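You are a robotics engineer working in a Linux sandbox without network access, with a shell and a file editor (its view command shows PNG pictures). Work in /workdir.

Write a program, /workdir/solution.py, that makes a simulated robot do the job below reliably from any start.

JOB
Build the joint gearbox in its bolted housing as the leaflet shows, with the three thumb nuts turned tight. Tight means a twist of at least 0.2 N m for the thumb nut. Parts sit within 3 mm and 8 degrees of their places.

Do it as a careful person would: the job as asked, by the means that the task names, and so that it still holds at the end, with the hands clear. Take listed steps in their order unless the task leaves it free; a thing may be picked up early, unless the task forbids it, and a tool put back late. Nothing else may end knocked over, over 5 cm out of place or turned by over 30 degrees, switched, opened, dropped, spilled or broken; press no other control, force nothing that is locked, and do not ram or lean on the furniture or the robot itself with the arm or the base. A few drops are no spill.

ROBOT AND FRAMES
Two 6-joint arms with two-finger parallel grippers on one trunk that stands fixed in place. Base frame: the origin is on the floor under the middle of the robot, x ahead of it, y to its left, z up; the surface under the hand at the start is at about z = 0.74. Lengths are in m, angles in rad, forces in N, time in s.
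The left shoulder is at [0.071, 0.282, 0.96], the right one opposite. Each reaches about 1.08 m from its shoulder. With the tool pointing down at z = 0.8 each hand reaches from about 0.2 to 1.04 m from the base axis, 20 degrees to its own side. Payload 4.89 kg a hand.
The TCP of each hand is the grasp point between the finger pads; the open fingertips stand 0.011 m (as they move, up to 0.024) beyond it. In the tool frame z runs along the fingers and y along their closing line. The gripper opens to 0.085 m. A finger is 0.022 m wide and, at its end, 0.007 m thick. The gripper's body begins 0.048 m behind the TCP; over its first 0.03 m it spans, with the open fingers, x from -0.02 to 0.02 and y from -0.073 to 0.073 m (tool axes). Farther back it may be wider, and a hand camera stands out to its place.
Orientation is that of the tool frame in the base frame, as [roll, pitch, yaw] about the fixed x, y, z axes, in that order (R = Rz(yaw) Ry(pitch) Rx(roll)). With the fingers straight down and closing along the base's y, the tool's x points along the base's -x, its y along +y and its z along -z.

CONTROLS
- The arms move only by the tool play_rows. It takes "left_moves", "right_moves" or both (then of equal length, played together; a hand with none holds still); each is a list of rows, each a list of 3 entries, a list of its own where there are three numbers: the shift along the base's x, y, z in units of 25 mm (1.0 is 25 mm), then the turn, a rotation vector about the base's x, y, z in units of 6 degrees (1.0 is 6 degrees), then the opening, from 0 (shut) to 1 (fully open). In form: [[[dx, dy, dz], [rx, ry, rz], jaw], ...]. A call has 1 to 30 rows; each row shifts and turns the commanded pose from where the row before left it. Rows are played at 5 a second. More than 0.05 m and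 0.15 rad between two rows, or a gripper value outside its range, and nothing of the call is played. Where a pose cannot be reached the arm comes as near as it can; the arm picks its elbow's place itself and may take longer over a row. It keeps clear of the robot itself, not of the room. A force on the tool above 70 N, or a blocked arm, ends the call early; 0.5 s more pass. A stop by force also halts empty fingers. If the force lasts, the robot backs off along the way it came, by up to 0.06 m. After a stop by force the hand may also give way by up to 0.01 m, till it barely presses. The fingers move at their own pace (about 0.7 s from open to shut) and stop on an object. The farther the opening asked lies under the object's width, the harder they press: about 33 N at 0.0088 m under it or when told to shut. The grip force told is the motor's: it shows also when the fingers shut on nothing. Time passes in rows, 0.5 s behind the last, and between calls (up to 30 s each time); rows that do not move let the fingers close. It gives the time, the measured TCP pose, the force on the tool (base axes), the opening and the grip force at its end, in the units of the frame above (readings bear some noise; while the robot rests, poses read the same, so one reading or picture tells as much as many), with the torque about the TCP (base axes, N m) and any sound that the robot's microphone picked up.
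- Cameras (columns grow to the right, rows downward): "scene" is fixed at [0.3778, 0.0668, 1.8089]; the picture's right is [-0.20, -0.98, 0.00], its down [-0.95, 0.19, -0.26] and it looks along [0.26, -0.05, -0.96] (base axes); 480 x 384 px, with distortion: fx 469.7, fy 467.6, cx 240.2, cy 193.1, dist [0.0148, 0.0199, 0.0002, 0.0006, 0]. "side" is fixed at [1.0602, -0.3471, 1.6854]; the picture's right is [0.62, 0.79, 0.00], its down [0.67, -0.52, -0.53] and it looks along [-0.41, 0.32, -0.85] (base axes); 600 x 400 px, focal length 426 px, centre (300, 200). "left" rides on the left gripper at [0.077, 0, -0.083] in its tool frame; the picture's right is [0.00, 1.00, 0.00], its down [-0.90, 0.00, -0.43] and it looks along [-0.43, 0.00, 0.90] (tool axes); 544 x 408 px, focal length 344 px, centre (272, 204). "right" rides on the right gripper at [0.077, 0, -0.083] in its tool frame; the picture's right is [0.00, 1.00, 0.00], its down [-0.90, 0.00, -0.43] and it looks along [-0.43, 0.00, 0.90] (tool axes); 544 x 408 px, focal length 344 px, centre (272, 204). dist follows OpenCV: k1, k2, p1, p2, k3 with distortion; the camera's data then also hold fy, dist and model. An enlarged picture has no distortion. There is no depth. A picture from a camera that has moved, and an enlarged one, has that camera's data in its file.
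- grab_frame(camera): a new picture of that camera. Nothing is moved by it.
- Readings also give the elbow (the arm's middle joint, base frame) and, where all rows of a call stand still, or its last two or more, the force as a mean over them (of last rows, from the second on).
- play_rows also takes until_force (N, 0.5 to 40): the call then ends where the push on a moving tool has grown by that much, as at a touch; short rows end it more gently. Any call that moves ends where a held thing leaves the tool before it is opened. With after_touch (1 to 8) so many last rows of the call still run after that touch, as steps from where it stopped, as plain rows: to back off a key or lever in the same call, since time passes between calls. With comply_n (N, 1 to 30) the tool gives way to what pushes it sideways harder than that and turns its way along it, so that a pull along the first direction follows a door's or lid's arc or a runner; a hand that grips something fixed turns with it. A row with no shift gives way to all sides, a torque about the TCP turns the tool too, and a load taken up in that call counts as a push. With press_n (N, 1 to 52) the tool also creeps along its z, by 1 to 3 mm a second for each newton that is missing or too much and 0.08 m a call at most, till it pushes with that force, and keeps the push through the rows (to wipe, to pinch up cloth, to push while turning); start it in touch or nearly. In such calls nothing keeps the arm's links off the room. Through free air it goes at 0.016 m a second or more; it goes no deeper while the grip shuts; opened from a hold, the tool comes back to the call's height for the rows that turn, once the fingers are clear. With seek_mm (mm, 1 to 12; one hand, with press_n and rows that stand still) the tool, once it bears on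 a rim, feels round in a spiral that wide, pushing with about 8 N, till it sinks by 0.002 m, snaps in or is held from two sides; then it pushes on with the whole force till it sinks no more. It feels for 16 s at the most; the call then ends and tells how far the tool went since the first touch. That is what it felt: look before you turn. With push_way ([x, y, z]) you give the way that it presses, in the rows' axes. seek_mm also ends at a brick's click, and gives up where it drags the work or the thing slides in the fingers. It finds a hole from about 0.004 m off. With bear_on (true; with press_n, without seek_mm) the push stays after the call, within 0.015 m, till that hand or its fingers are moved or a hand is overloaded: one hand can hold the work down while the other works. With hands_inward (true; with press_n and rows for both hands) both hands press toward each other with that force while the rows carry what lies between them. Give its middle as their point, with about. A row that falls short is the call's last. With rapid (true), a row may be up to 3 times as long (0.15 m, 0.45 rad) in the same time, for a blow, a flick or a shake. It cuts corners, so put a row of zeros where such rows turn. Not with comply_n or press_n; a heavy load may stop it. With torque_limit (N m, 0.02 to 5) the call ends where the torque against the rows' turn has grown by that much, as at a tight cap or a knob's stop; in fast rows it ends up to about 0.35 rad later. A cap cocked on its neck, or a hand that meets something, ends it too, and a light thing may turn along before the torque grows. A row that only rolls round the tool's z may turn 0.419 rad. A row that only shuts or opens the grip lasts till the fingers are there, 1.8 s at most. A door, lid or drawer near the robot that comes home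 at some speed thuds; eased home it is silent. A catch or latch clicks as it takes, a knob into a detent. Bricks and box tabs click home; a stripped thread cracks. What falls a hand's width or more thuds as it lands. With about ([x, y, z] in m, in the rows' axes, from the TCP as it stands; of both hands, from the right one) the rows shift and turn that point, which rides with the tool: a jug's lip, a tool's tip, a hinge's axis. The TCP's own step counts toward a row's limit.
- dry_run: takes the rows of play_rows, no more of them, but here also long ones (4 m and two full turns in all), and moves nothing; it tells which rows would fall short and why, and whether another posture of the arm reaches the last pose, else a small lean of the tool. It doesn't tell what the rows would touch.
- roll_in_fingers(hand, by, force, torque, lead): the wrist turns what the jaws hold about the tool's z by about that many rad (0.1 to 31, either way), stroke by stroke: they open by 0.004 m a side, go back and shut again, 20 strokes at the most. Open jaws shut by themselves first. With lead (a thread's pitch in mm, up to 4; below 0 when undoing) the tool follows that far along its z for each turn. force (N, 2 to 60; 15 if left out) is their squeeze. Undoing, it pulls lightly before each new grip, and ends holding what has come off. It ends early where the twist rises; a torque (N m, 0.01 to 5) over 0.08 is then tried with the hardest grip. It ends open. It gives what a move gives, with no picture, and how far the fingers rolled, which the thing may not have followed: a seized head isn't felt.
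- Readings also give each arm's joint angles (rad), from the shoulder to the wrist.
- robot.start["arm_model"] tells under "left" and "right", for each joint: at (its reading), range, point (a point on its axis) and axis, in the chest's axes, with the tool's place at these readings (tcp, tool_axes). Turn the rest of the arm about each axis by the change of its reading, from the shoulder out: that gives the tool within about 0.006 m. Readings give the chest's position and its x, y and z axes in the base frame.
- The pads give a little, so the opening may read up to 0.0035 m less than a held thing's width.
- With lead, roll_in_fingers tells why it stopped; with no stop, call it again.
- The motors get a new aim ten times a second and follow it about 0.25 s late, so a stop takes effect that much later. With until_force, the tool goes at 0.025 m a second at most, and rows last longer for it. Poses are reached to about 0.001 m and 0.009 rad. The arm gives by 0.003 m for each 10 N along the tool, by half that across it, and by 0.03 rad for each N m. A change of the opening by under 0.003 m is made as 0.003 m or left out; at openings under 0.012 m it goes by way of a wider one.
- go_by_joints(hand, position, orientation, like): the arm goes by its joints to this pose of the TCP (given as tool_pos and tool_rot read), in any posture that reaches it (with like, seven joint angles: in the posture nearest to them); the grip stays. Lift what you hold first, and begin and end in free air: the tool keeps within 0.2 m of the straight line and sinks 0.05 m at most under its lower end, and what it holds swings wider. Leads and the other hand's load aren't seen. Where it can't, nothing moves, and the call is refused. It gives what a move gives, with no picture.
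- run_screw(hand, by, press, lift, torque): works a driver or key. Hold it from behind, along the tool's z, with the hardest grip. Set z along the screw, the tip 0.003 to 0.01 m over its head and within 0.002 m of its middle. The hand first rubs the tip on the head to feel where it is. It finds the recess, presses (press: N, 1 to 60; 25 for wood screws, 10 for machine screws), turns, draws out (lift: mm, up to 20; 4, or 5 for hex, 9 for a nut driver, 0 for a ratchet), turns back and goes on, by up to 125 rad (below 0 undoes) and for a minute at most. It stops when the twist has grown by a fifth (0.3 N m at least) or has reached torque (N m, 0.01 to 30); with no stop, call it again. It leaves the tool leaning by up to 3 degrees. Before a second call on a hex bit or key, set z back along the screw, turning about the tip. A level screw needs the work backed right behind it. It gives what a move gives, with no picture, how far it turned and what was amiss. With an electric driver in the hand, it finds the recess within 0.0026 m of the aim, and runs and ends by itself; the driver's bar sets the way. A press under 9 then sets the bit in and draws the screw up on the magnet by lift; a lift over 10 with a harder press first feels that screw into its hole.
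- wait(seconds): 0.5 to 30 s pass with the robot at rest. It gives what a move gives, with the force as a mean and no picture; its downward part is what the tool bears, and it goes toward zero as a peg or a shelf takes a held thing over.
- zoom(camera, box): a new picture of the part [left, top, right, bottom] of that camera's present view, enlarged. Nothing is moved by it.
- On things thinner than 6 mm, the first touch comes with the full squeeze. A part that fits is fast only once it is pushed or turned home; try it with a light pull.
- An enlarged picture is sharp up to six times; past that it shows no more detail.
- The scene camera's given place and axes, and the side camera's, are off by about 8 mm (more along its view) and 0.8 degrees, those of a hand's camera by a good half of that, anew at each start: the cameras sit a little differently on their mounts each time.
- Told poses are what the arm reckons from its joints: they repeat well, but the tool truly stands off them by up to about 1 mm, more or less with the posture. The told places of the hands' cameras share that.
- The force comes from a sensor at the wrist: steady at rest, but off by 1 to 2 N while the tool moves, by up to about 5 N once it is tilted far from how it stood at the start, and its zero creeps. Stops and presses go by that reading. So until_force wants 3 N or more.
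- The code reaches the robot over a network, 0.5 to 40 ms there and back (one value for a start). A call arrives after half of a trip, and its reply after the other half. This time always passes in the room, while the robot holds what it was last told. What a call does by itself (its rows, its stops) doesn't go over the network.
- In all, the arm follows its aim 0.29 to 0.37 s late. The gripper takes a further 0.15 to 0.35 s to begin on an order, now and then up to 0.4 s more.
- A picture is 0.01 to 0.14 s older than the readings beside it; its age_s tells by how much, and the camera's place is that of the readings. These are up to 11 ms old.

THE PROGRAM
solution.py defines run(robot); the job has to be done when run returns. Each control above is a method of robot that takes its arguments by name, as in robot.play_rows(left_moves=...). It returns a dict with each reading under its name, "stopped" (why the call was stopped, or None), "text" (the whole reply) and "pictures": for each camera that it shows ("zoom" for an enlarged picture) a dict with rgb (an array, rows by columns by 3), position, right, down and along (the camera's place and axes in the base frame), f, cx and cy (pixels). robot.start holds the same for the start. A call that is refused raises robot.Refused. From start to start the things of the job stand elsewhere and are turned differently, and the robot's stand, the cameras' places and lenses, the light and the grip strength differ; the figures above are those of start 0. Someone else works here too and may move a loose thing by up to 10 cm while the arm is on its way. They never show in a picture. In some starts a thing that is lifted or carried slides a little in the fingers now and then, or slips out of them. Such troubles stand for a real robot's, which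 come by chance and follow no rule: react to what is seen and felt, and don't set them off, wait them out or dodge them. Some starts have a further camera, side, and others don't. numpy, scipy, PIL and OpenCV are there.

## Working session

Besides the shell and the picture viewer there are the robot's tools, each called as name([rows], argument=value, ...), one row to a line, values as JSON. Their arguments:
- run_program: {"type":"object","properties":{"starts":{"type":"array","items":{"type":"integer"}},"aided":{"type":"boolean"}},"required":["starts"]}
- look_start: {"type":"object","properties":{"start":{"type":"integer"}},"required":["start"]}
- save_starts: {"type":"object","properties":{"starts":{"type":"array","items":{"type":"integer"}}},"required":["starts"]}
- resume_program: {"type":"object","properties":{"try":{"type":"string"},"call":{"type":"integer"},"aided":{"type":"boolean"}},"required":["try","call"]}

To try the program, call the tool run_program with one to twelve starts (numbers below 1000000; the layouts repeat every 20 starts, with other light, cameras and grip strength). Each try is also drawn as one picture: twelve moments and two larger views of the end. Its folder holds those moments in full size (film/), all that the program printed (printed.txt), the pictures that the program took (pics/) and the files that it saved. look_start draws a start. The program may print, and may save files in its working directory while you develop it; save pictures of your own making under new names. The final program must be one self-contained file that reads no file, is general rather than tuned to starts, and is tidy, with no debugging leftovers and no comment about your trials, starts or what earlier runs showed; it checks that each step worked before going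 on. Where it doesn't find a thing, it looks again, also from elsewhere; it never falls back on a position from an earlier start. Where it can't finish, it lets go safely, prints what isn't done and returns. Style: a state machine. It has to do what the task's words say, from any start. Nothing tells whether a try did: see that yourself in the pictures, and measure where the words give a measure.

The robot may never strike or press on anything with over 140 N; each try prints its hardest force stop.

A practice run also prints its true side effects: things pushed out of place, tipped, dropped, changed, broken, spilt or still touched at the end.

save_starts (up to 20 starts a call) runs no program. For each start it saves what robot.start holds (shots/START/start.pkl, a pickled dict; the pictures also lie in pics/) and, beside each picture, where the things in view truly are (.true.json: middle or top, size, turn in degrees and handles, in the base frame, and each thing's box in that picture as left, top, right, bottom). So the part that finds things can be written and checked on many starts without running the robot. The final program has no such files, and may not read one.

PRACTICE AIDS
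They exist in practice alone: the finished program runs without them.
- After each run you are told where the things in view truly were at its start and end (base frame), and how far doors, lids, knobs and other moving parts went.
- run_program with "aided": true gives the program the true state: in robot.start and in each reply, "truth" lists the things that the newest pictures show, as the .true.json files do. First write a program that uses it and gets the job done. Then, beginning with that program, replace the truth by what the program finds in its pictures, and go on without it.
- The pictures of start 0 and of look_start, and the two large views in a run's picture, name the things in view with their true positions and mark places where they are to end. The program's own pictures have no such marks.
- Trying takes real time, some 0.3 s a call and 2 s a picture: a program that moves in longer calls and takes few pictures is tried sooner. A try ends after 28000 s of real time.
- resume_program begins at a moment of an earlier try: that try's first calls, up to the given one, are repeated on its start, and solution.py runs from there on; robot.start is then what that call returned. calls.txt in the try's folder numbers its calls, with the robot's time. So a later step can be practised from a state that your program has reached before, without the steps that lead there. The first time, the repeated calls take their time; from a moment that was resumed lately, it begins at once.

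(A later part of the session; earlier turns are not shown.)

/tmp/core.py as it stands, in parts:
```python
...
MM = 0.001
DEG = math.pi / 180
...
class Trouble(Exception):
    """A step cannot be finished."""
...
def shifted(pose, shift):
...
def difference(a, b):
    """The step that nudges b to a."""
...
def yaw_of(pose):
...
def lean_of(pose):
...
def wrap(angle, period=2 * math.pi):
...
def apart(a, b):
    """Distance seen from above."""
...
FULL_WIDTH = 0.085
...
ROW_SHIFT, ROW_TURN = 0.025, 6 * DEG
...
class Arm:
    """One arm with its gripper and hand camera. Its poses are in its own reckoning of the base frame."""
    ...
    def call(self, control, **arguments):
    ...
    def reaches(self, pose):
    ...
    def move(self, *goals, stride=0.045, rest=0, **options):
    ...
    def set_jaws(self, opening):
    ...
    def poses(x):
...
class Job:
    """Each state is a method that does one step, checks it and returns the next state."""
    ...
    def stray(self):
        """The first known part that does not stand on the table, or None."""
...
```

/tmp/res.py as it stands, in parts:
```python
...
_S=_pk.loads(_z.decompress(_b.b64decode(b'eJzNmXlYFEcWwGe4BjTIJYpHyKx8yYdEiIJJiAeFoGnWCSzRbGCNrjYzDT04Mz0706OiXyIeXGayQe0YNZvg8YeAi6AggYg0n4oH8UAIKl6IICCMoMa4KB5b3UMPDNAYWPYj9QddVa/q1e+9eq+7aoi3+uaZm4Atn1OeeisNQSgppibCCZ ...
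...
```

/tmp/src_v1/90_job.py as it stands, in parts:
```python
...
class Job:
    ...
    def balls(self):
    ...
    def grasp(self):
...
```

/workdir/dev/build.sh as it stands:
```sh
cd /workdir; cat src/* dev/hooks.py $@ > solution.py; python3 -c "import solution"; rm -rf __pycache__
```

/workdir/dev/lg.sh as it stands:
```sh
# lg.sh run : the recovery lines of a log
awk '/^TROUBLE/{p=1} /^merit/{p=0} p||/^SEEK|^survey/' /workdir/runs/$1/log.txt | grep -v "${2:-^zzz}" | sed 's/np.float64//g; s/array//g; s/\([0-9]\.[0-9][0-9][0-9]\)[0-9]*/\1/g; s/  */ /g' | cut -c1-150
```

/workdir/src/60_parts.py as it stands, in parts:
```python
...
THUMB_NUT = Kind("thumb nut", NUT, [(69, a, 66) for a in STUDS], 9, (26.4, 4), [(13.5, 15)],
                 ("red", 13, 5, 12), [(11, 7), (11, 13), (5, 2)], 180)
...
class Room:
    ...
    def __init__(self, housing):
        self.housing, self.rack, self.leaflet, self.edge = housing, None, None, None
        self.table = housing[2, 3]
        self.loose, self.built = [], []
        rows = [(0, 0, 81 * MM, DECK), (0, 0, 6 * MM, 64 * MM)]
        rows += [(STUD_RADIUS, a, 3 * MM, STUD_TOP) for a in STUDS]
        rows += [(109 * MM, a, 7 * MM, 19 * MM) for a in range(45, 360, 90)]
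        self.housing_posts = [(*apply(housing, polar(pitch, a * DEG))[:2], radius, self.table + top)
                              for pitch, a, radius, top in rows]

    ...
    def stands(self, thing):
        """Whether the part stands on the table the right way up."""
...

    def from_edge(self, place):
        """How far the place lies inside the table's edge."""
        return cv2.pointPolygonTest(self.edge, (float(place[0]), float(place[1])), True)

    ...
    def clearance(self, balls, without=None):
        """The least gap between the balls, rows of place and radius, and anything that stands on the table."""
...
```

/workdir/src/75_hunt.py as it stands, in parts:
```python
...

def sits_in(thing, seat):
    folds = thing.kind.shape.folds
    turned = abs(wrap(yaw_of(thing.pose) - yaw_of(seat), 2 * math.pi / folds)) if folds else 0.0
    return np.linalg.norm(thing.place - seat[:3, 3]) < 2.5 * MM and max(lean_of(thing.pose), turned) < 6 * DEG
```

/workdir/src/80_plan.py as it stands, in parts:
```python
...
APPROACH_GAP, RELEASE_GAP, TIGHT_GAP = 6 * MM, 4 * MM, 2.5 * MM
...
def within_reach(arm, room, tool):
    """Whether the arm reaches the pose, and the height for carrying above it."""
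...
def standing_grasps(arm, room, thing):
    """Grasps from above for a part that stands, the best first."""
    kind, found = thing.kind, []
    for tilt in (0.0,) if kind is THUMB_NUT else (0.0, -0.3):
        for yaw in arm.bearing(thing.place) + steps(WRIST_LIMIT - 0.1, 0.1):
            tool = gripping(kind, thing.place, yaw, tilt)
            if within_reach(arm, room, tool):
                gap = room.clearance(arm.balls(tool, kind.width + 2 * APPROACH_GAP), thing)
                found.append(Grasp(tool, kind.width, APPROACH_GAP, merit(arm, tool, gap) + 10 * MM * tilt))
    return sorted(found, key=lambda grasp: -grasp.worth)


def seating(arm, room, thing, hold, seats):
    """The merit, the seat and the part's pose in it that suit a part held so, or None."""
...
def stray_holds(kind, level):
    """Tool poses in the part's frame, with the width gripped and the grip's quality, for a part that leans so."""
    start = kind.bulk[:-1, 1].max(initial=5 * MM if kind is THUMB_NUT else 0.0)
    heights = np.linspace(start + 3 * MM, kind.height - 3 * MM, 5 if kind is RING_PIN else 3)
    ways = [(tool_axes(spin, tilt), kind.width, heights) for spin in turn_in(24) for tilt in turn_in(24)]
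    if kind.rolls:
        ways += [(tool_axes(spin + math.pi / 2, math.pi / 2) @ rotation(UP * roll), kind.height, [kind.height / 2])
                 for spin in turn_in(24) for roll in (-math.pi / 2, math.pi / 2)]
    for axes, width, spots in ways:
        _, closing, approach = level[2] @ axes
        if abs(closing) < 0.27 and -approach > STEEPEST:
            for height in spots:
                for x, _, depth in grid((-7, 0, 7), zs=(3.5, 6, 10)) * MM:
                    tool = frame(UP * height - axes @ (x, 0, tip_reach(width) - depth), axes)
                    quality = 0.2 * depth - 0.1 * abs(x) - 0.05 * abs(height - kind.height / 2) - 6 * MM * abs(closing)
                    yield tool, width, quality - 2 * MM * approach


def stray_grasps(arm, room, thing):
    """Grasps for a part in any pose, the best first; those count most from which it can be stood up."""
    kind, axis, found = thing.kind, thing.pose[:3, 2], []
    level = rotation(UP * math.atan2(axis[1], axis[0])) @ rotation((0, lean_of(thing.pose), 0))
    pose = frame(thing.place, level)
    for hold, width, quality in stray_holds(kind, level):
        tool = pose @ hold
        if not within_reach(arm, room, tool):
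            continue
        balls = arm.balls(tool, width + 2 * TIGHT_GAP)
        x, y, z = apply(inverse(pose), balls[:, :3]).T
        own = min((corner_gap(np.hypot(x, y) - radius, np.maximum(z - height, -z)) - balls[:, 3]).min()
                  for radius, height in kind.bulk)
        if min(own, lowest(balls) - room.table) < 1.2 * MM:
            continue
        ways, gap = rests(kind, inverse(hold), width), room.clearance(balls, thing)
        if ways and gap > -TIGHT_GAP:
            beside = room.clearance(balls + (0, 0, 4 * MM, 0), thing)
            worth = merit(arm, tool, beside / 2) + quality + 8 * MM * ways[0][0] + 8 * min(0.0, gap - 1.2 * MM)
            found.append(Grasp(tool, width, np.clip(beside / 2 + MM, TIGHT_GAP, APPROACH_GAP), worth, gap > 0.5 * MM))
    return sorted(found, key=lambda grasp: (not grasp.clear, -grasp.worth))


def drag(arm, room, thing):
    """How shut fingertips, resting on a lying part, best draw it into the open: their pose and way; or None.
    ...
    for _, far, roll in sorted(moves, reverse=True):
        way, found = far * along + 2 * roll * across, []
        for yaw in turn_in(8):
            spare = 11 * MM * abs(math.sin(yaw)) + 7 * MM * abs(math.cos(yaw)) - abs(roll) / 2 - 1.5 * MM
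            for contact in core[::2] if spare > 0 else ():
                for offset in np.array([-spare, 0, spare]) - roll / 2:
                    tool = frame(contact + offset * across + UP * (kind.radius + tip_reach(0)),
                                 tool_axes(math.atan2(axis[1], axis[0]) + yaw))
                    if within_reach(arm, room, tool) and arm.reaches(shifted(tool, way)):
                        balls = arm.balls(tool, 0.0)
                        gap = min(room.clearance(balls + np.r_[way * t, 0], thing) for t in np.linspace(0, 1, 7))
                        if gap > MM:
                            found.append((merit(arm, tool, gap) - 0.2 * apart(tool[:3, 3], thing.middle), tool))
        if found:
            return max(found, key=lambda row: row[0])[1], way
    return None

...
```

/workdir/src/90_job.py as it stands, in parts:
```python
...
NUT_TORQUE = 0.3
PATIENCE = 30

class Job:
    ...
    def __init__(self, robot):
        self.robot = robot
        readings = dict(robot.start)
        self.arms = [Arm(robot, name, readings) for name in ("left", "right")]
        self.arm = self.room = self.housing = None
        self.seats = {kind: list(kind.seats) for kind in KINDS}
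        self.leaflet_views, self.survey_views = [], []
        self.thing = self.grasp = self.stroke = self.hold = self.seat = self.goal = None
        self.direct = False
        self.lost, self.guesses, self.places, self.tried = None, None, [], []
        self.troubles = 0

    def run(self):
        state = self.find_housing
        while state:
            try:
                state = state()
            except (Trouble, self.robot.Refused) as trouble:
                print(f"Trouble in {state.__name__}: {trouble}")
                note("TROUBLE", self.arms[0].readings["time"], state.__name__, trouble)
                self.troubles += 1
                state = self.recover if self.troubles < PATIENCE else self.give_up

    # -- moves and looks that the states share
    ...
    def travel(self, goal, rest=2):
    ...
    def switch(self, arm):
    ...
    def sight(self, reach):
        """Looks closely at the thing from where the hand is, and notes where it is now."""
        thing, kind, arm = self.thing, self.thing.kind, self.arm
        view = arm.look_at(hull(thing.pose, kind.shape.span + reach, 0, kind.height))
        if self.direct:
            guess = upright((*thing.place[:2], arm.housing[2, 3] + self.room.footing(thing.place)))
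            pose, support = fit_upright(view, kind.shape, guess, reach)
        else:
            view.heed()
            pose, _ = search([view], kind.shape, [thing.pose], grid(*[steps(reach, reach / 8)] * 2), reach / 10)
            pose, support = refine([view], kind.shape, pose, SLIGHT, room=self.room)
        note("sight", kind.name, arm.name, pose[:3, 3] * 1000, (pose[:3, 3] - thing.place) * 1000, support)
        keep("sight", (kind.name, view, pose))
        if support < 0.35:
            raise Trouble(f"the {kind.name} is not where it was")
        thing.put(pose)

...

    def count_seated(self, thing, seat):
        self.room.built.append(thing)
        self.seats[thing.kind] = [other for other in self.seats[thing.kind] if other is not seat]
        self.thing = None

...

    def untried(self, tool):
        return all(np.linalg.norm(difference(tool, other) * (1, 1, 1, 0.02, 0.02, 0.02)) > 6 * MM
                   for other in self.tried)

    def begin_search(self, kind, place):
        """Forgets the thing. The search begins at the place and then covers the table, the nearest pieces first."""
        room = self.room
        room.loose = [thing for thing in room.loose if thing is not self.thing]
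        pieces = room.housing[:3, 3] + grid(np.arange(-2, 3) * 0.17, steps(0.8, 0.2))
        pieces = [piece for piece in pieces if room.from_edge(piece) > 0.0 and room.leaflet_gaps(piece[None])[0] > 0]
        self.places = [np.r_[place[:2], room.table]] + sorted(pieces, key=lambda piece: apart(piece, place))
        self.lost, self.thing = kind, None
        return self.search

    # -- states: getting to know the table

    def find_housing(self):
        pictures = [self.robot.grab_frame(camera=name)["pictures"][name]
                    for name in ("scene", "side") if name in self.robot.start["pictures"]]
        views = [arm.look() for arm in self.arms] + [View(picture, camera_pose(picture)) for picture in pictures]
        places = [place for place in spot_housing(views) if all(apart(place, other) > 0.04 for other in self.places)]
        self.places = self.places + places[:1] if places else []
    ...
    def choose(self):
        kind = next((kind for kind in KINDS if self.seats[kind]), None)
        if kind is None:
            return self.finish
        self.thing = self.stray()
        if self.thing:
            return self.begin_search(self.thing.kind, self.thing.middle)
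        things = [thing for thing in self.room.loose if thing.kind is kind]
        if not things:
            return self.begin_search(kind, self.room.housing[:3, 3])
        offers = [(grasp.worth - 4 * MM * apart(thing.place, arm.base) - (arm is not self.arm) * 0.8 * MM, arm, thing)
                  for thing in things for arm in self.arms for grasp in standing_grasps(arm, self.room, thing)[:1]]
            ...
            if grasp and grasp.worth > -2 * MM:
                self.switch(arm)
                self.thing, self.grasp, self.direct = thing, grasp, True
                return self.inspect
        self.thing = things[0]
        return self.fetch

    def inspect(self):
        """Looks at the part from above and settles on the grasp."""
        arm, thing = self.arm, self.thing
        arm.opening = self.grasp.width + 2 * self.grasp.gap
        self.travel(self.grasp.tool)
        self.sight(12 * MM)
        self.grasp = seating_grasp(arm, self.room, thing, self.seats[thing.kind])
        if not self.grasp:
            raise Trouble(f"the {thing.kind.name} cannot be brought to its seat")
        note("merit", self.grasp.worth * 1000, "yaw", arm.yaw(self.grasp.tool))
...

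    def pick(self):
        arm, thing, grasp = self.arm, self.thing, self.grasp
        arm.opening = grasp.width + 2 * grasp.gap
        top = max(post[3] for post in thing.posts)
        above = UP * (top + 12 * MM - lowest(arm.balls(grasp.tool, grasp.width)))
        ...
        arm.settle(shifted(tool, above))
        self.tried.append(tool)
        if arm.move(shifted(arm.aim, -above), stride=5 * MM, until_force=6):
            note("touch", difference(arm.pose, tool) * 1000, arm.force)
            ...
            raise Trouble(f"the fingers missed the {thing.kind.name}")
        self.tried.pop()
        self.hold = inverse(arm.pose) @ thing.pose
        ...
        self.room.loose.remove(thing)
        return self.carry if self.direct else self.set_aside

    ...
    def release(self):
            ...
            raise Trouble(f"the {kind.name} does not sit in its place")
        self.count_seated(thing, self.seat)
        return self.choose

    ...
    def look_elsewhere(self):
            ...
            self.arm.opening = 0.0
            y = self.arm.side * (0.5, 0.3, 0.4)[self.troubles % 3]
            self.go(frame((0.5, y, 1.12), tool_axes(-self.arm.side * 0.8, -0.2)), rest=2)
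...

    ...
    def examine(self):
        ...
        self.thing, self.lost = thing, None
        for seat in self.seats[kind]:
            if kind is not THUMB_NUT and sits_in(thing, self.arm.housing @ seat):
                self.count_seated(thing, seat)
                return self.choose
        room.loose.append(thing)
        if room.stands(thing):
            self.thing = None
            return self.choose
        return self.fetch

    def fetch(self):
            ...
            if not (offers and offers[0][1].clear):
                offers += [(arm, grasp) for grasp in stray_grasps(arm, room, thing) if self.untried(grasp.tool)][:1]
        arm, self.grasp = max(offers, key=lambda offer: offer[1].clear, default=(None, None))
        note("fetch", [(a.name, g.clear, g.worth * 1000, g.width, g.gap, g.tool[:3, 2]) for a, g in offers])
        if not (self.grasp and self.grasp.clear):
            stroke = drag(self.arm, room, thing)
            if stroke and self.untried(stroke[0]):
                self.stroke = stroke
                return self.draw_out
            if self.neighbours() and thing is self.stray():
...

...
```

```bash
cd /workdir && cat >> /tmp/res.py <<'E'
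_ch=Job.choose
def choose(self):
    if self.stray() is None and self.lost is None and len(self.room.built)>=len(_S['room']['built'])+1: return self.finish
    return _ch(self)
Job.choose=choose
E
sh dev/build.sh /tmp/res.py
```

```text
(no output)
```

resume_program(try="014_start22", call=164)

```text
start 22: the program ran to its end; ended at 519 s after 147 calls; force stops 0; side effects: none; picture: runs/016_start22/film.png
truly, at the start (base frame, m): ring pin middle [0.855, 0.272, 0.76], turned -80.0 degrees; ring pin middle [0.59, 0.037, 0.76], turned 158.0 degrees; ring pin middle [0.809, 0.205, 0.76], turned 2.0 degrees; ring pin middle [0.855, 0.058, 0.76], turned 178.0 degrees; ring pin middle [0.516, 0.114, 0.76], turned 69.0 degrees; ring pin middle [0.735, 0.356, 0.76], turned 0.0 degrees; ring pin middle [0.814, 0.241, 0.76], turned -20.0 degrees; ring pin middle [0.497, 0.228, 0.76], turned 162.0 degrees; ring pin middle [0.776, 0.279, 0.76], turned -30.0 degrees; cam middle [0.495, 0.17, 0.75], turned 124.0 degrees; lobed disc middle [0.605, 0.366, 0.749], turned -123.0 degrees; output flange middle [0.504, -0.047, 0.764], turned 81.0 degrees; gearbox cover middle [0.765, -0.157, 0.748], turned 39.0 degrees; spacer middle [0.595, -0.204, 0.754], turned 85.0 degrees; spacer middle [0.603, 0.162, 0.754], turned -81.0 degrees; spacer middle [0.505, -0.236, 0.754], turned 91.0 degrees
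truly, at the end (base frame, m): ring pin middle [0.855, 0.272, 0.76], turned -80.0 degrees; ring pin middle [0.59, 0.037, 0.76], turned 158.0 degrees; ring pin middle [0.809, 0.205, 0.76], turned 2.0 degrees; ring pin middle [0.855, 0.058, 0.76], turned 178.0 degrees; ring pin middle [0.716, 0.095, 0.78], turned 68.0 degrees; ring pin middle [0.735, 0.356, 0.76], turned 0.0 degrees; ring pin middle [0.814, 0.241, 0.76], turned -20.0 degrees; ring pin middle [0.659, 0.074, 0.78], turned 152.0 degrees; ring pin middle [0.776, 0.279, 0.76], turned -30.0 degrees; cam middle [0.495, 0.17, 0.75], turned 124.0 degrees; lobed disc middle [0.605, 0.366, 0.749], turned -123.0 degrees; output flange middle [0.504, -0.047, 0.764], turned 81.0 degrees; gearbox cover middle [0.765, -0.157, 0.748], turned 39.0 degrees; spacer middle [0.595, -0.204, 0.754], turned 85.0 degrees; spacer middle [0.603, 0.162, 0.754], turned -81.0 degrees; spacer middle [0.505, -0.236, 0.754], turned 91.0 degrees
The gearbox is built, and its thumb nuts are tight.
```

```bash
cd /workdir && cut -c1-170 runs/016_start22/log.txt | sed 's/np.float64//g; s/array//g; s/\([0-9]\.[0-9][0-9][0-9]\)[0-9]*/\1/g; s/  */ /g'
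```

```text
search ring pin [0.68 0.15 0.74] 5
guess [656.75 154.19 747.88] 90.0 1.26
fit [0.72 0.79 0.83 0.76 0.83]
examine [656.35 154.13 745.99] 90.65 0.79
fetch [('left', False, (-11.663), (0.012), (0.002), ([ 0.45, -0.19, -0.87])), ('right', False, (-12.113
drag [640.55 157.9 776.33] [-16.5 37.57 0. ]
dragged [-16.6 37.83 -1.85 -1.29 1.64 1.36] [0.6 0.1 0.3]
search ring pin [0.65 0.17 0.74] 5
guess [618.1 80.92 755.88] 90.0 0.62
guess [645.1 174.42 746.88] 90.0 1.19
fit [0.88 0.82 0.71 0.76 0.9 ]
examine [644.51 173.69 745.84] 90.16 0.82
fetch [('left', True, (5.510), (0.012), (0.004), ([-0., 0., -1.]))]
sight ring pin left [626.08 181.07 745.86] [ 0.14 -0.05 -0.04] 0.97
grip 11.5 [ 0.04 0.5 0.44 -0.31 0.33 -1.84] [ 0.17 -0.04 1.31]
aside [560.09 230.48 745.88] 90.0
down ft hand): the force on the tool changed by as much [-0.38 0.55 -0.16 0.59 0.21 2.57] [0.5 0.5 2. ]
search ring pin [0.58 0.23 0.74] 5
guess [624.09 94.98 755.38] 90.0 0.71
guess [580.09 230.48 746.88] 90.0 1.23
fit [0.97 0.89 0.87 0.91 0.54]
examine [579.17 230.79 745.71] 89.9 0.89
fetch [('left', True, (10.647), (0.012), (0.006), ([ 0., -0., -1.]))]
sight ring pin left [559.72 230.91 745.61] [ 0.55 0.1 -0.07] 0.91
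grip 11.5 [-0.28 0.19 0.12 -5.6 -3.3 -2.79] [0.31 0.58 0.86]
aside [540.09 230.48 745.88] 90.0
down ft hand): the force on the tool changed by as much [ 0.23 0.31 -0.27 -5.61 -0.93 -1.2 ] [0.7 0.5 1. ]
search ring pin [0.56 0.23 0.74] 5
guess [624.09 95.98 755.88] 90.0 0.73
guess [560.09 229.48 747.88] 90.0 1.21
fit [0.94 0.67 0.89 0.88 0.89]
examine [559.71 230.18 745.81] 91.29 0.89
fetch [('left', True, (17.268), (0.012), (0.006), ([ 0.48, -0. , -0.88]))]
sight ring pin left [539.38 230.13 746.25] [-0.33 -0.18 -0.01] 0.86
grip 11.5 [-0.52 0.39 1.06 4.01 -1.96 0.56] [2.44 0.16 2.58]
aside [560.09 230.48 779.88] 180.0
down ft hand): the force on the tool changed by as much [-0.76 0.08 0.56 -1.73 1.64 -6. ] [-4.4 1. 2. ]
sight ring pin left [560.08 230.23 739.88] [-0.01 -0.26 -0. ] 0.98
merit 8.0 yaw -0.11
sight ring pin left [560.13 230.16 739.88] [ 0.05 -0.07 -0. ] 0.98
grip 12.0 [ 0.82 -0.39 0.04 -1.8 -1.82 6.23] [-0.13 0.46 1.28]
held 0.4 0.79
down ft hand): the force on the tool changed by as much [-0.2 -0.76 -0.32 -4.67 -1.8 5.23] [ 0. -0.2 2.4]
seated 0.48 0.96
```

```bash
cd /workdir && python3 - <<'E'
def sub(f,*pairs):
    s=open(f).read()
    for a,b in pairs:
        assert s.count(a)==1,(f,a,s.count(a))
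        s=s.replace(a,b)
    open(f,'w').write(s)
sub('src/80_plan.py',
 ('zs=(3.5, 6, 10))','zs=(2.7, 5, 10))'),
 ('''            if within_reach(arm, room, tool):
                gap = room.clearance(arm.balls(tool, kind.width + 2 * APPROACH_GAP), thing)''',
  '''            if within_reach(arm, room, tool) and room.untried(tool):
                gap = room.clearance(arm.balls(tool, kind.width + 2 * APPROACH_GAP), thing)'''),
 ('''        if not within_reach(arm, room, tool):
            continue''','''        if not (within_reach(arm, room, tool) and room.untried(tool)):
            continue'''),
 ('''if within_reach(arm, room, tool) and arm.reaches(shifted(tool, way)):''',
  '''if within_reach(arm, room, tool) and arm.reaches(shifted(tool, way)) and room.untried(tool):'''))
sub('src/60_parts.py',
 ('self.loose, self.built = [], []','self.loose, self.built, self.tried = [], [], []'),
 ('''    def from_edge(self, place):''','''    def untried(self, tool):
        """Whether the tool's pose differs from all in which the fingers have done no good."""
        return all(np.linalg.norm(tool[:3, 3] - other[:3, 3]) > 6 * MM
                   or np.linalg.norm(tool[:3, :3] - other[:3, :3]) > 0.5 for other in self.tried)

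    def from_edge(self, place):'''))
sub('src/75_hunt.py',
 ('''def sits_in(thing, seat):
    folds = thing.kind.shape.folds
    turned = abs(wrap(yaw_of(thing.pose) - yaw_of(seat), 2 * math.pi / folds)) if folds else 0.0
    return np.linalg.norm(thing.place - seat[:3, 3]) < 2.5 * MM and max(lean_of(thing.pose), turned) < 6 * DEG
''','''def sits_in(thing, seat):
    """Whether the part is in the seat; a nut may be anywhere on its stud."""
    kind, offset = thing.kind, thing.place - seat[:3, 3]
    if kind is THUMB_NUT:
        offset[2] -= np.clip(offset[2], 0, kind.entry - 3 * MM)
    turned = abs(wrap(yaw_of(thing.pose) - yaw_of(seat), 2 * math.pi / kind.shape.folds)) if kind.shape.folds else 0.0
    return np.linalg.norm(offset) < 2.5 * MM and max(lean_of(thing.pose), turned) < 6 * DEG
'''))
sub('src/90_job.py',
 ('PATIENCE = 30','PATIENCE = 60  # troubles and searches before the job is given up'),
 ('''        self.direct = False
        self.lost, self.guesses, self.places, self.tried = None, None, [], []
        self.troubles = 0
''','''        self.after_pick = None
        self.lost, self.guesses, self.places = None, None, []
        self.setbacks = 0
'''),
 ('''                self.troubles += 1
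                state = self.recover if self.troubles < PATIENCE else self.give_up
''','''                self.setbacks += 1
                state = self.recover
            if state and self.setbacks > PATIENCE:
                state = self.give_up
'''),
 ('''        if self.direct:
            guess''','''        if self.room.stands(thing):
            guess'''),
 ('''    def untried(self, tool):
        return all(np.linalg.norm(difference(tool, other) * (1, 1, 1, 0.02, 0.02, 0.02)) > 6 * MM
                   for other in self.tried)

''',''),
 ('''        self.lost, self.thing = kind, None
        return self.search
''','''        self.lost, self.thing = kind, None
        self.setbacks += 1
        return self.search

    def approach(self, arm, grasp, then):
        """Takes the open hand above the grasp, and notes the state that is to follow the pick."""
        self.switch(arm)
        self.grasp, self.after_pick, arm.opening = grasp, then, grasp.width + 2 * grasp.gap
        self.travel(grasp.tool)
'''),
 ('''                self.switch(arm)
                self.thing, self.grasp, self.direct = thing, grasp, True
                return self.inspect''','''                self.thing = thing
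                self.approach(arm, grasp, self.carry)
                return self.inspect'''),
 ('''        arm.opening = self.grasp.width + 2 * self.grasp.gap
        self.travel(self.grasp.tool)
        self.sight(12 * MM)''','''        self.sight(12 * MM)'''),
 ('''        arm.opening = grasp.width + 2 * grasp.gap
        top =''','''        top ='''),
 ('self.tried.append(tool)\n        if arm.move(shifted(arm.aim, -above)','self.room.tried.append(tool)\n        if arm.move(shifted(arm.aim, -above)'),
 ('self.tried.pop()','self.room.tried.pop()'),
 ('return self.carry if self.direct else self.set_aside','return self.after_pick'),
 ('self.troubles % 3','self.setbacks % 3'),
 ('''        for seat in self.seats[kind]:
            if kind is not THUMB_NUT and sits_in(thing, self.arm.housing @ seat):
                self.count_seated(thing, seat)
                return self.choose
        room.loose.append(thing)
        if room.stands(thing):
            self.thing = None
            return self.choose
        return self.fetch
''','''        self.seat = next((seat for seat in self.seats[kind] if sits_in(thing, self.arm.housing @ seat)), None)
        if self.seat is not None and kind is not THUMB_NUT:
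            self.count_seated()
            return self.choose
        room.loose.append(thing)
        if self.seat is not None:
            return self.regrip
        return self.choose if room.stands(thing) else self.fetch

    def regrip(self):
        """Goes for a nut that is on its stud, but is not known to be tight."""
        grasps = standing_grasps(self.arm, self.room, self.thing)
        if not grasps:
            raise Trouble("the thumb nut on its stud is out of reach")
        self.goal = self.arm.housing @ self.seat
        self.approach(self.arm, grasps[0], self.tighten)
        return self.pick
'''),
 ('''    def count_seated(self, thing, seat):
        self.room.built.append(thing)
        self.seats[thing.kind] = [other for other in self.seats[thing.kind] if other is not seat]
''','''    def count_seated(self):
        self.room.built.append(self.thing)
        self.seats[self.thing.kind] = [seat for seat in self.seats[self.thing.kind] if seat is not self.seat]
'''),
 ('''        self.count_seated(thing, self.seat)
''','''        self.count_seated()
'''),
 ('''[(arm, grasp) for grasp in stray_grasps(arm, room, thing) if self.untried(grasp.tool)][:1]''','''[(arm, grasp) for grasp in stray_grasps(arm, room, thing)[:1]]'''),
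 ('''        arm, self.grasp = max(offers''','''        arm, grasp = max(offers'''),
 ('''        if not (self.grasp and self.grasp.clear):
            stroke = drag(self.arm, room, thing)
            if stroke and self.untried(stroke[0]):
                self.stroke = stroke
                return self.draw_out''','''        if not (grasp and grasp.clear):
            self.stroke = drag(self.arm, room, thing)
            if self.stroke:
                return self.draw_out'''),
 ('''        if not self.grasp:
            print(f"The {thing.kind.name} lies''','''        if not grasp:
            print(f"The {thing.kind.name} lies'''),
 ('''        self.switch(arm)
        self.direct, arm.opening = False, self.grasp.width + 2 * self.grasp.gap
        self.travel(self.grasp.tool, 0)
        return self.pick''','''        self.approach(arm, grasp, self.set_aside)
        return self.pick'''),
 ('''        self.tried.append(tool)
        arm.opening = 0.0''','''        self.room.tried.append(tool)
        arm.opening = 0.0'''),
)
E
grep -n "direct\|self.tried\|troubles" src/90_job.py
cat > dev/drop.py <<'E'

# practice only: the fingers are opened on the way now and then, to get dropped parts to practise on
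import random as _r
CHANCE={'ring pin':0.25,'spacer':0.35,'thumb nut':0.35}
OVER=0.7
_seen={}
_carry=Job.carry
def carry(self):
    k=self.thing.kind.name
    if not hasattr(self,'rng'): self.rng=_r.Random(int(self.robot.start['pictures']['left']['rgb'].sum()))
    self.arm.drop=None
    n=_seen.get(k,0)
    if self.rng.random()<CHANCE.get(k,0.45) and n<(2 if k=='ring pin' else 1):
        _seen[k]=n+1
        ch=seating(self.arm,self.room,self.thing,self.hold,self.seats[self.thing.kind])
        whole=0.09+apart(self.thing.place,ch[2][:3,3])
        self.arm.drop=whole-self.rng.uniform(0.0,0.07) if self.rng.random()<OVER else self.rng.uniform(0.04,whole)
    return _carry(self)
Job.carry=carry
_play=Arm.play
def play(self,poses,**o):
    if getattr(self,'drop',None) is not None:
        if 'until_force' in o: self.drop=None
        else:
            last=self.aim
            for i,p in enumerate(poses):
                self.drop-=np.linalg.norm(p[:3,3]-last[:3,3]); last=p
                if self.drop<0:
                    self.drop=None; rows=[]; w=self.width+0.006
                    for j,q in enumerate(poses[:i+2]):
                        s=difference(q,self.aim); self.aim=q
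                        rows.append([(s[:3]/ROW_SHIFT).tolist(),(s[3:]/ROW_TURN).tolist(),0 if j<i-2 else w/FULL_WIDTH])
                    rows+=[[[0,0,0],[0,0,0],w/FULL_WIDTH]]*3
                    for f in range(0,len(rows),30): self.call('play_rows',**{self.name+'_moves':rows[f:f+30]})
                    self.aim=self.pose; self.set_jaws(0)
                    return 'PRACTICE DROP'
    return _play(self,poses,**o)
Arm.play=play
E
sh dev/build.sh dev/drop.py
```

```text
10:PATIENCE = 60  # troubles and searches before the job is given up
```

run_program(starts=[23,24,25,26])

```text
start 23: the program ran to its end; ended at 1606 s after 711 calls; force stops 0; side effects: none; picture: runs/017_start23/film.png
truly, at the start (base frame, m): ring pin middle [0.4, 0.007, 0.76], turned -141.0 degrees; ring pin middle [0.463, 0.173, 0.765], turned 93.0 degrees; ring pin middle [0.462, 0.321, 0.76], turned -16.0 degrees; ring pin middle [0.298, 0.041, 0.76], turned 92.0 degrees; ring pin middle [0.604, 0.22, 0.76], turned 143.0 degrees; ring pin middle [0.613, 0.336, 0.76], turned 50.0 degrees; ring pin middle [0.634, 0.179, 0.76], turned -168.0 degrees; ring pin middle [0.418, 0.106, 0.76], turned -61.0 degrees; ring pin middle [0.622, -0.037, 0.76], turned 11.0 degrees; cam middle [0.328, 0.29, 0.75], turned -156.0 degrees; lobed disc middle [0.351, -0.073, 0.749], turned 112.0 degrees; output flange middle [0.301, -0.19, 0.764], turned 79.0 degrees; gearbox cover middle [0.57, -0.264, 0.749], turned 24.0 degrees; spacer middle [0.404, -0.409, 0.754], turned 70.0 degrees; spacer middle [0.54, -0.406, 0.754], turned -149.0 degrees; spacer middle [0.407, -0.158, 0.754], turned 172.0 degrees
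truly, at the end (base frame, m): ring pin middle [0.453, -0.009, 0.78], turned -51.0 degrees; ring pin middle [0.542, 0.024, 0.78], turned 82.0 degrees; ring pin middle [0.516, 0.045, 0.78], turned -45.0 degrees; ring pin middle [0.459, 0.024, 0.78], turned 113.0 degrees; ring pin middle [0.5, -0.048, 0.78], turned 113.0 degrees; ring pin middle [0.547, -0.009, 0.78], turned -1.0 degrees; ring pin middle [0.469, -0.037, 0.78], turned 162.0 degrees; ring pin middle [0.484, 0.045, 0.78], turned 9.0 degrees; ring pin middle [0.531, -0.037, 0.78], turned 66.0 degrees; cam middle [0.5, -0.003, 0.782], turned -90.0 degrees; lobed disc middle [0.5, -0.003, 0.781], turned 90.0 degrees; output flange middle [0.5, 0.0, 0.798], turned 90.0 degrees; gearbox cover middle [0.49, -0.006, 0.809], turned 30.0 degrees; spacer middle [0.5, 0.069, 0.786], turned 163.0 degrees; spacer middle [0.56, -0.035, 0.786], turned -169.0 degrees; spacer middle [0.44, -0.034, 0.786], turned -179.0 degrees
Trouble in carry: PRACTICE DROP
Trouble in carry: PRACTICE DROP
Trouble in carry: PRACTICE DROP
Trouble in carry: PRACTICE DROP
Trouble in carry: PRACTICE DROP
The gearbox is built, and its thumb nuts are tight.

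start 24: the program ran to its end; ended at 2265 s after 756 calls; force stops 0; side effects: none; picture: runs/017_start24/film.png
truly, at the start (base frame, m): ring pin middle [0.515, 0.129, 0.76], turned 23.0 degrees; ring pin middle [0.56, 0.339, 0.76], turned 25.0 degrees; ring pin middle [0.444, 0.051, 0.76], turned 151.0 degrees; ring pin middle [0.689, 0.509, 0.76], turned 41.0 degrees; ring pin middle [0.603, 0.202, 0.76], turned 81.0 degrees; ring pin middle [0.524, 0.181, 0.76], turned 50.0 degrees; ring pin middle [0.473, 0.237, 0.76], turned -117.0 degrees; ring pin middle [0.52, 0.227, 0.76], turned -37.0 degrees; ring pin middle [0.731, 0.212, 0.76], turned -128.0 degrees; cam middle [0.52, 0.427, 0.75], turned 57.0 degrees; lobed disc middle [0.463, 0.324, 0.749], turned 176.0 degrees; output flange middle [0.512, -0.132, 0.764], turned -117.0 degrees; gearbox cover middle [0.672, -0.102, 0.749], turned -175.0 degrees; spacer middle [0.517, 0.0, 0.754], turned -49.0 degrees; spacer middle [0.546, 0.049, 0.754], turned -1.0 degrees; spacer middle [0.752, -0.298, 0.754], turned -53.0 degrees
truly, at the end (base frame, m): ring pin middle [0.603, 0.092, 0.78], turned -57.0 degrees; ring pin middle [0.667, 0.145, 0.78], turned -6.0 degrees; ring pin middle [0.65, 0.052, 0.78], turned 104.0 degrees; ring pin middle [0.692, 0.124, 0.78], turned 11.0 degrees; ring pin middle [0.681, 0.064, 0.78], turned 81.0 degrees; ring pin middle [0.619, 0.064, 0.78], turned 37.0 degrees; ring pin middle [0.608, 0.124, 0.78], turned -127.0 degrees; ring pin middle [0.634, 0.145, 0.78], turned -18.0 degrees; ring pin middle [0.697, 0.092, 0.78], turned 151.0 degrees; cam middle [0.65, 0.097, 0.782], turned -88.0 degrees; lobed disc middle [0.65, 0.097, 0.781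], turned 90.0 degrees; output flange middle [0.65, 0.1, 0.798], turned -90.0 degrees; gearbox cover middle [0.661, 0.094, 0.809], turned 150.0 degrees; spacer middle [0.59, 0.065, 0.786], turned 10.0 degrees; spacer middle [0.65, 0.169, 0.786], turned 89.0 degrees; spacer middle [0.709, 0.065, 0.786], turned -80.0 degrees
Trouble in carry: PRACTICE DROP
Trouble in carry: PRACTICE DROP
Trouble in carry: PRACTICE DROP
Trouble in tighten: the thumb nut does not come tight
Trouble in tighten: the thumb nut does not come tight
Trouble in tighten: the thumb nut does not come tight
Trouble in tighten: the thumb nut does not come tight
The gearbox is built, and its thumb nuts are tight.

start 25: the program ran to its end; ended at 1524 s after 860 calls; force stops 0; side effects: none; picture: runs/017_start25/film.png
truly, at the start (base frame, m): ring pin middle [0.533, 0.026, 0.76], turned 175.0 degrees; ring pin middle [0.801, 0.042, 0.76], turned -45.0 degrees; ring pin middle [0.568, 0.078, 0.76], turned 84.0 degrees; ring pin middle [0.564, 0.121, 0.76], turned 22.0 degrees; ring pin middle [0.763, 0.288, 0.76], turned 170.0 degrees; ring pin middle [0.63, 0.148, 0.76], turned -155.0 degrees; ring pin middle [0.869, 0.019, 0.76], turned 64.0 degrees; ring pin middle [0.824, 0.178, 0.76], turned 162.0 degrees; ring pin middle [0.83, 0.097, 0.76], turned -76.0 degrees; cam middle [0.714, 0.319, 0.75], turned -95.0 degrees; lobed disc middle [0.667, 0.41, 0.749], turned 123.0 degrees; output flange middle [0.558, -0.036, 0.764], turned 11.0 degrees; gearbox cover middle [0.713, -0.153, 0.749], turned -158.0 degrees; spacer middle [0.733, -0.296, 0.754], turned -113.0 degrees; spacer middle [0.768, -0.456, 0.754], turned -78.0 degrees; spacer middle [0.529, -0.349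, 0.754], turned -16.0 degrees
truly, at the end (base frame, m): ring pin middle [0.669, -0.037, 0.78], turned 175.0 degrees; ring pin middle [0.731, -0.037, 0.78], turned -15.0 degrees; ring pin middle [0.717, 0.045, 0.78], turned 84.0 degrees; ring pin middle [0.659, 0.024, 0.78], turned 12.0 degrees; ring pin middle [0.742, 0.024, 0.78], turned 134.0 degrees; ring pin middle [0.684, 0.045, 0.78], turned -125.0 degrees; ring pin middle [0.653, -0.009, 0.78], turned 100.0 degrees; ring pin middle [0.747, -0.008, 0.78], turned 131.0 degrees; ring pin middle [0.7, -0.048, 0.78], turned -86.0 degrees; cam middle [0.7, -0.003, 0.782], turned -90.0 degrees; lobed disc middle [0.701, -0.003, 0.781], turned 45.0 degrees; output flange middle [0.7, 0.0, 0.798], turned 0.0 degrees; gearbox cover middle [0.713, -0.152, 0.749], turned -154.0 degrees; spacer middle [0.7, 0.069, 0.786], turned 63.0 degrees; spacer middle [0.76, -0.035, 0.786], turned -98.0 degrees; spacer middle [0.641, -0.034, 0.786], turned 25.0 degrees
Trouble in carry: PRACTICE DROP
Trouble in carry: stopped in row 8 (left hand): the held thing left the tool; the commanded pose is now the measured one
Trouble in carry: PRACTICE DROP
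Trouble in carry: stopped in row 5 (right hand): the held thing left the tool; the commanded pose is now the measured one
Trouble in search: PRACTICE DROP
Trouble in search: out of reach
The gearbox cover is nowhere to be seen.
Not fitted: 1 x gearbox cover, 3 x thumb nut

start 26: the program ran to its end; ended at 1422 s after 598 calls; force stops 0; side effects: none; picture: runs/017_start26/film.png
truly, at the start (base frame, m): ring pin middle [0.591, 0.357, 0.76], turned 145.0 degrees; ring pin middle [0.797, 0.305, 0.76], turned 106.0 degrees; ring pin middle [0.578, 0.224, 0.76], turned 27.0 degrees; ring pin middle [0.536, 0.045, 0.76], turned 94.0 degrees; ring pin middle [0.521, -0.068, 0.76], turned -16.0 degrees; ring pin middle [0.748, 0.083, 0.76], turned 52.0 degrees; ring pin middle [0.781, 0.197, 0.76], turned 140.0 degrees; ring pin middle [0.787, -0.1, 0.76], turned 171.0 degrees; ring pin middle [0.768, 0.159, 0.76], turned 51.0 degrees; cam middle [0.5, -0.024, 0.75], turned -93.0 degrees; lobed disc middle [0.504, 0.246, 0.749], turned -90.0 degrees; output flange middle [0.462, 0.096, 0.764], turned 40.0 degrees; gearbox cover middle [0.633, -0.172, 0.748], turned 107.0 degrees; spacer middle [0.477, -0.4, 0.754], turned -178.0 degrees; spacer middle [0.758, -0.229, 0.754], turned -158.0 degrees; spacer middle [0.55, -0.362, 0.754], turned 83.0 degrees
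truly, at the end (base frame, m): ring pin middle [0.666, 0.046, 0.78], turned 115.0 degrees; ring pin middle [0.692, 0.024, 0.78], turned 86.0 degrees; ring pin middle [0.609, 0.024, 0.78], turned -170.0 degrees; ring pin middle [0.619, -0.037, 0.78], turned 94.0 degrees; ring pin middle [0.65, -0.048, 0.78], turned -9.0 degrees; ring pin middle [0.681, -0.036, 0.78], turned 72.0 degrees; ring pin middle [0.633, 0.045, 0.78], turned 170.0 degrees; ring pin middle [0.603, -0.008, 0.78], turned -129.0 degrees; ring pin middle [0.698, -0.008, 0.78], turned -11.0 degrees; cam middle [0.65, -0.003, 0.782], turned -90.0 degrees; lobed disc middle [0.65, -0.003, 0.781], turned -180.0 degrees; output flange middle [0.65, 0.0, 0.798], turned 45.0 degrees; gearbox cover middle [0.661, -0.006, 0.809], turned 150.0 degrees; spacer middle [0.59, -0.035, 0.786], turned -128.0 degrees; spacer middle [0.65, 0.069, 0.786], turned -68.0 degrees; spacer middle [0.71, -0.034, 0.786], turned 63.0 degrees
Trouble in carry: PRACTICE DROP
Trouble in carry: PRACTICE DROP
Trouble in carry: PRACTICE DROP
The gearbox is built, and its thumb nuts are tight.
```

```bash
cd /workdir; awk '/stopped in row 5/{p=1} p' runs/017_start25/log.txt | head -32 | cut -c1-150; echo ......; awk '/sight thumb nut/{p=1} p' runs/017_start24/log.txt | grep -v "^guess\|^merit\|^sight\|^fit"| sed 's/np.float64//g; s/array//g; s/\([0-9]\.[0-9][0-9][0-9]\)[0-9]*/\1/g; s/  */ /g; s/fingers rolled/fr/' | cut -c1-190 | head -70
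```

```text
TROUBLE 866.9 carry stopped in row 5 (right hand): the held thing left the tool; the commanded pose is now the measured one
TROUBLE 871.7 search PRACTICE DROP
search gearbox cover [ 0.7  -0.2   0.74] 5
guess [ 707.93 -174.98  793.32] 65.7 0.85
guess [ 675.93 -160.48  796.82] 62.56 0.9
guess [ 712.93 -120.98  794.32] 65.58 0.69
guess [ 713.93 -119.98  797.82] 59.15 0.56
guess [ 771.93 -154.48  746.82] 0.0 0.39
guess [ 668.43 -219.48  746.82] 0.0 0.38
guess [663.93 -87.98 763.32] 63.55 0.18
guess [ 725.43 -223.98  746.82] 0.0 0.4
guess [ 664.43 -108.48  817.32] 61.66 0.26
fit [0.12 0.2  0.11 0.08 0.19]
fit [0.13 0.24 0.11 0.08 0.16]
examine [ 675.52 -159.14  794.96] 55.58 0.13
fit [0.18 0.13 0.08 0.1  0.08]
fit [0.17 0.17 0.23 0.13 0.11]
examine [ 700.67 -159.42  762.59] 35.67 0.17
search gearbox cover [0.7  0.   0.74] 5
guess [ 683.93 -129.48  801.82] 64.57 0.73
guess [ 741.43 -127.98  791.82] 61.52 0.59
guess [ 751.43 -113.98  792.82] 63.55 0.43
guess [ 636.93 -133.98  793.32] 62.07 0.33
guess [671.43 -73.48 847.32] 62.67 0.26
fit [0.09 0.07 0.06 0.06 0.2 ]
fit [0.14 0.07 0.04 0.08 0.15]
examine [ 689.07 -135.82  805.13] 62.6 0.08
fit [0.13 0.14 0.16 0.11 0.07]
fit [0.09 0.03 0.03 0.03 0.23]
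examine [ 740.4  -129.94  788.9 ] 69.14 0.13
search gearbox cover [ 0.87 -0.2   0.74] 5
guess [ 736.93 -188.98  791.32] 59.54 0.7
......
grip 27.2 [ 0.12 -0.17 -0.12 1.3 2.2 4.15] [ 1.3 -0.42 -0.84]
held 0.52 0.97
down ght hand): the force on the tool changed by as muc [ 0.02 0.31 6.41 -1.42 2.64 -0.79] [ 0.8 -0.4 0.1]
roll ['fr: 18.326', 'strokes: 7'] None [ 0.39 0.53 5.01 11.55 1.57 -2617.98] 0.04
roll ['fr: 15.708', 'strokes: 6'] None [ -0.02 0.24 2.11 2.57 -10.61 -2613.95] 0.04
roll ['fr: 9.425', 'strokes: 7'] None [ 0.79 0.11 1.31 8. -13.11 -2672.95] 0.04
roll ['fr: 12.409', 'strokes: 6'] None [ -0.29 -0.14 0.91 2.33 -14.81 -2493.92] 0.04
roll ['fr: 11.38', 'strokes: 8'] None [ 0.03 -0.1 0.81 -9.79 -16.88 -1339.97] 0.04
TROUBLE 1173.6 tighten the thumb nut does not come tight
search thumb nut [ 0.5 -0.22 0.74] 5
search thumb nut [ 0.48 -0.3 0.74] 5
search thumb nut [ 0.48 -0.1 0.74] 5
search thumb nut [ 0.65 -0.3 0.74] 5
search thumb nut [ 0.65 -0.1 0.74] 5
search thumb nut [ 0.48 -0.5 0.74] 5
search thumb nut [ 0.65 -0.5 0.74] 5
search thumb nut [0.48 0.1 0.74] 5
examine [589.95 65.62 814.6 ] 0.5 0.9
grip 26.8 [ 0.25 -0.01 -0.45 1.77 -3.61 3.27] [ 1.74 -0.29 -0.05]
roll ['fr: 3.875', 'strokes: 4', 'stopped: it turns too hard, or the strokes slip, at about 0.25 N m'] it turns too hard, or the strokes slip, at about 0.25 N m [ -0.36 0.19 0.84 4.53 -5.8 1
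TROUBLE 1343.7 tighten the thumb nut does not come tight
search thumb nut [0.59 0.07 0.74] 5
examine [590.15 65.57 814.15] 0.34 0.89
grip 26.8 [-0.25 -0.13 0.17 3.05 1.89 0.54] [ 0.9 0.31 -0.01]
roll ['fr: 3.857', 'strokes: 4', 'stopped: it turns too hard, or the strokes slip, at about 0.25 N m'] it turns too hard, or the strokes slip, at about 0.25 N m [-0.2 0.36 -0.04 -2.16 3.41 8
TROUBLE 1418.9 tighten the thumb nut does not come tight
search thumb nut [0.59 0.07 0.74] 5
examine [590.11 65.61 814.16] 0.02 0.87
grip 26.8 [ 0.03 0.13 -0.05 -0.3 -2.54 1.48] [ 1.02 -0.29 0.11]
roll ['fr: 3.857', 'strokes: 4', 'stopped: it turns too hard, or the strokes slip, at about 0.26 N m'] it turns too hard, or the strokes slip, at about 0.26 N m [ -0.25 0.37 -0.12 -1.59 -2.0
TROUBLE 1496.2 tighten the thumb nut does not come tight
search thumb nut [0.59 0.07 0.74] 5
examine [589.99 65.65 814.22] 0.58 0.86
grip 26.8 [-0. -0. 0.26 4.11 0.2 1.28] [ 1.98 -0.91 0.49]
roll ['fr: 15.184', 'strokes: 6'] None [ -0.17 0.14 -0.32 -4. 1.87 -1021.33] 0.04
roll ['fr: 15.708', 'strokes: 6'] None [ 0.18 0.48 -2.52 3.46 -0.85 -988.34] 0.04
roll ['fr: 6.842', 'strokes: 7', 'stopped: the twist at the wrist rose to the torque asked for'] the twist at the wrist rose to the torque asked for [ -0.33 0.05 -3.62 5.84 -10.19 1565.82] 0
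seated 1.04 0.93
grip 27.2 [-0.03 0.51 -0.32 1.13 -3.88 -2.67] [ 1.81 -0.49 0.74]
held 0.4 0.94
down ght hand): the force on the tool changed by as muc [ 0.46 -0.32 6.12 1.13 4.02 -0.78] [ 1.7 -0.8 0.6]
roll ['fr: 17.279', 'strokes: 7'] None [ -0.2 0.31 4.02 -4.39 13.99 -1560.81] 0.04
roll ['fr: 15.708', 'strokes: 6'] None [ -0.21 -0.25 0.52 -0.66 12.58 -1558.79] 0.04
roll ['fr: 9.756', 'strokes: 7', 'stopped: the twist at the wrist rose to the torque asked for'] the twist at the wrist rose to the torque asked for [ -0.48 0.27 -1.68 7.8 14.2 762.38] 0.04
seated -0.14 0.85
grip 26.8 [-0.23 -0.21 -0.3 4.1 -0.32 1.38] [ 1.29 -0.34 0.08]
held 0.36 0.93
down ght hand): the force on the tool changed by as muc [ 0.05 0.25 5.28 0.17 -1.99 2.54] [ 1.6 -0.4 1. ]
roll ['fr: 19.373', 'strokes: 7'] None [ -0.07 0.06 1.58 6.46 -3.89 2624.53] 0.04
roll ['fr: 15.708', 'strokes: 6'] None [ 0.05 0.1 -0.12 -6.13 -19.65 2633.47] 0.04
roll ['fr: 14.696', 'strokes: 8'] None [ -0.15 0.12 -3.22 4.02 -6.08 -534.47] 0.04
roll ['fr: 6.964', 'strokes: 7', 'stopped: the twist at the wrist rose to the torque asked for'] the twist at the wrist rose to the torque asked for [ 0.08 -0.02 -3.42 3.53 -8.62 -1257.47] 0
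seated 1.19 0.94
```

```bash
cd /workdir && grep -n "roll_in" runs/017_start24/calls.txt | head -12 | cut -c1-140; cat > /tmp/e.py <<'E'
def run(robot):
    rd=dict(robot.wait(seconds=0.5))
    def show(t,r): print(t,'tq',np.round(r['right_torque'],3),'F',np.round(r['right_force'],1),'w',r['right_width'],'g',r['right_gripper_force'],'j7',r['right_joint angles'][-1],'z',r['right_tool_pos'][2],(r['stopped'] or '')[:90])
    show('start',rd)
    o=rd['right_width']/0.085
    r=robot.roll_in_fingers(hand='right',by=31,force=15,torque=0.25,lead=1.0); show('roll',r); print([l for l in r['text'].split('\n') if not l.startswith(('left_','right_','chest','time'))])
    for k in range(3):
        j=r['right_joint angles'][-1]
        r=robot.play_rows(right_moves=[[[0,0,0],[0,0,0],0]]*4); show('shut',r)
        for i in range(8):
            r=robot.play_rows(right_moves=[[[0,0,0],[0,0,-0.8],0]]+[[[0,0,0],[0,0,0],0]]*2); show(' turn',r)
        r=robot.play_rows(right_moves=[[[0,0,0],[0,0,0],0.42]]); show('open',r)
        r=robot.play_rows(right_moves=[[[0,0,0],[0,0,1.28],0.42]]*5); show('back',r)
E
sh dev/build.sh /tmp/e.py
```

```text
511:511 897.4 s roll_in_fingers
512:512 962.2 s roll_in_fingers
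513:513 1024.0 s roll_in_fingers
514:514 1093.5 s roll_in_fingers
515:515 1170.9 s roll_in_fingers
616:616 1341.0 s roll_in_fingers
646:646 1416.1 s roll_in_fingers
677:677 1493.4 s roll_in_fingers
708:708 1599.3 s roll_in_fingers
709:709 1670.7 s roll_in_fingers
710:710 1732.6 s roll_in_fingers
729:729 1823.2 s roll_in_fingers
```

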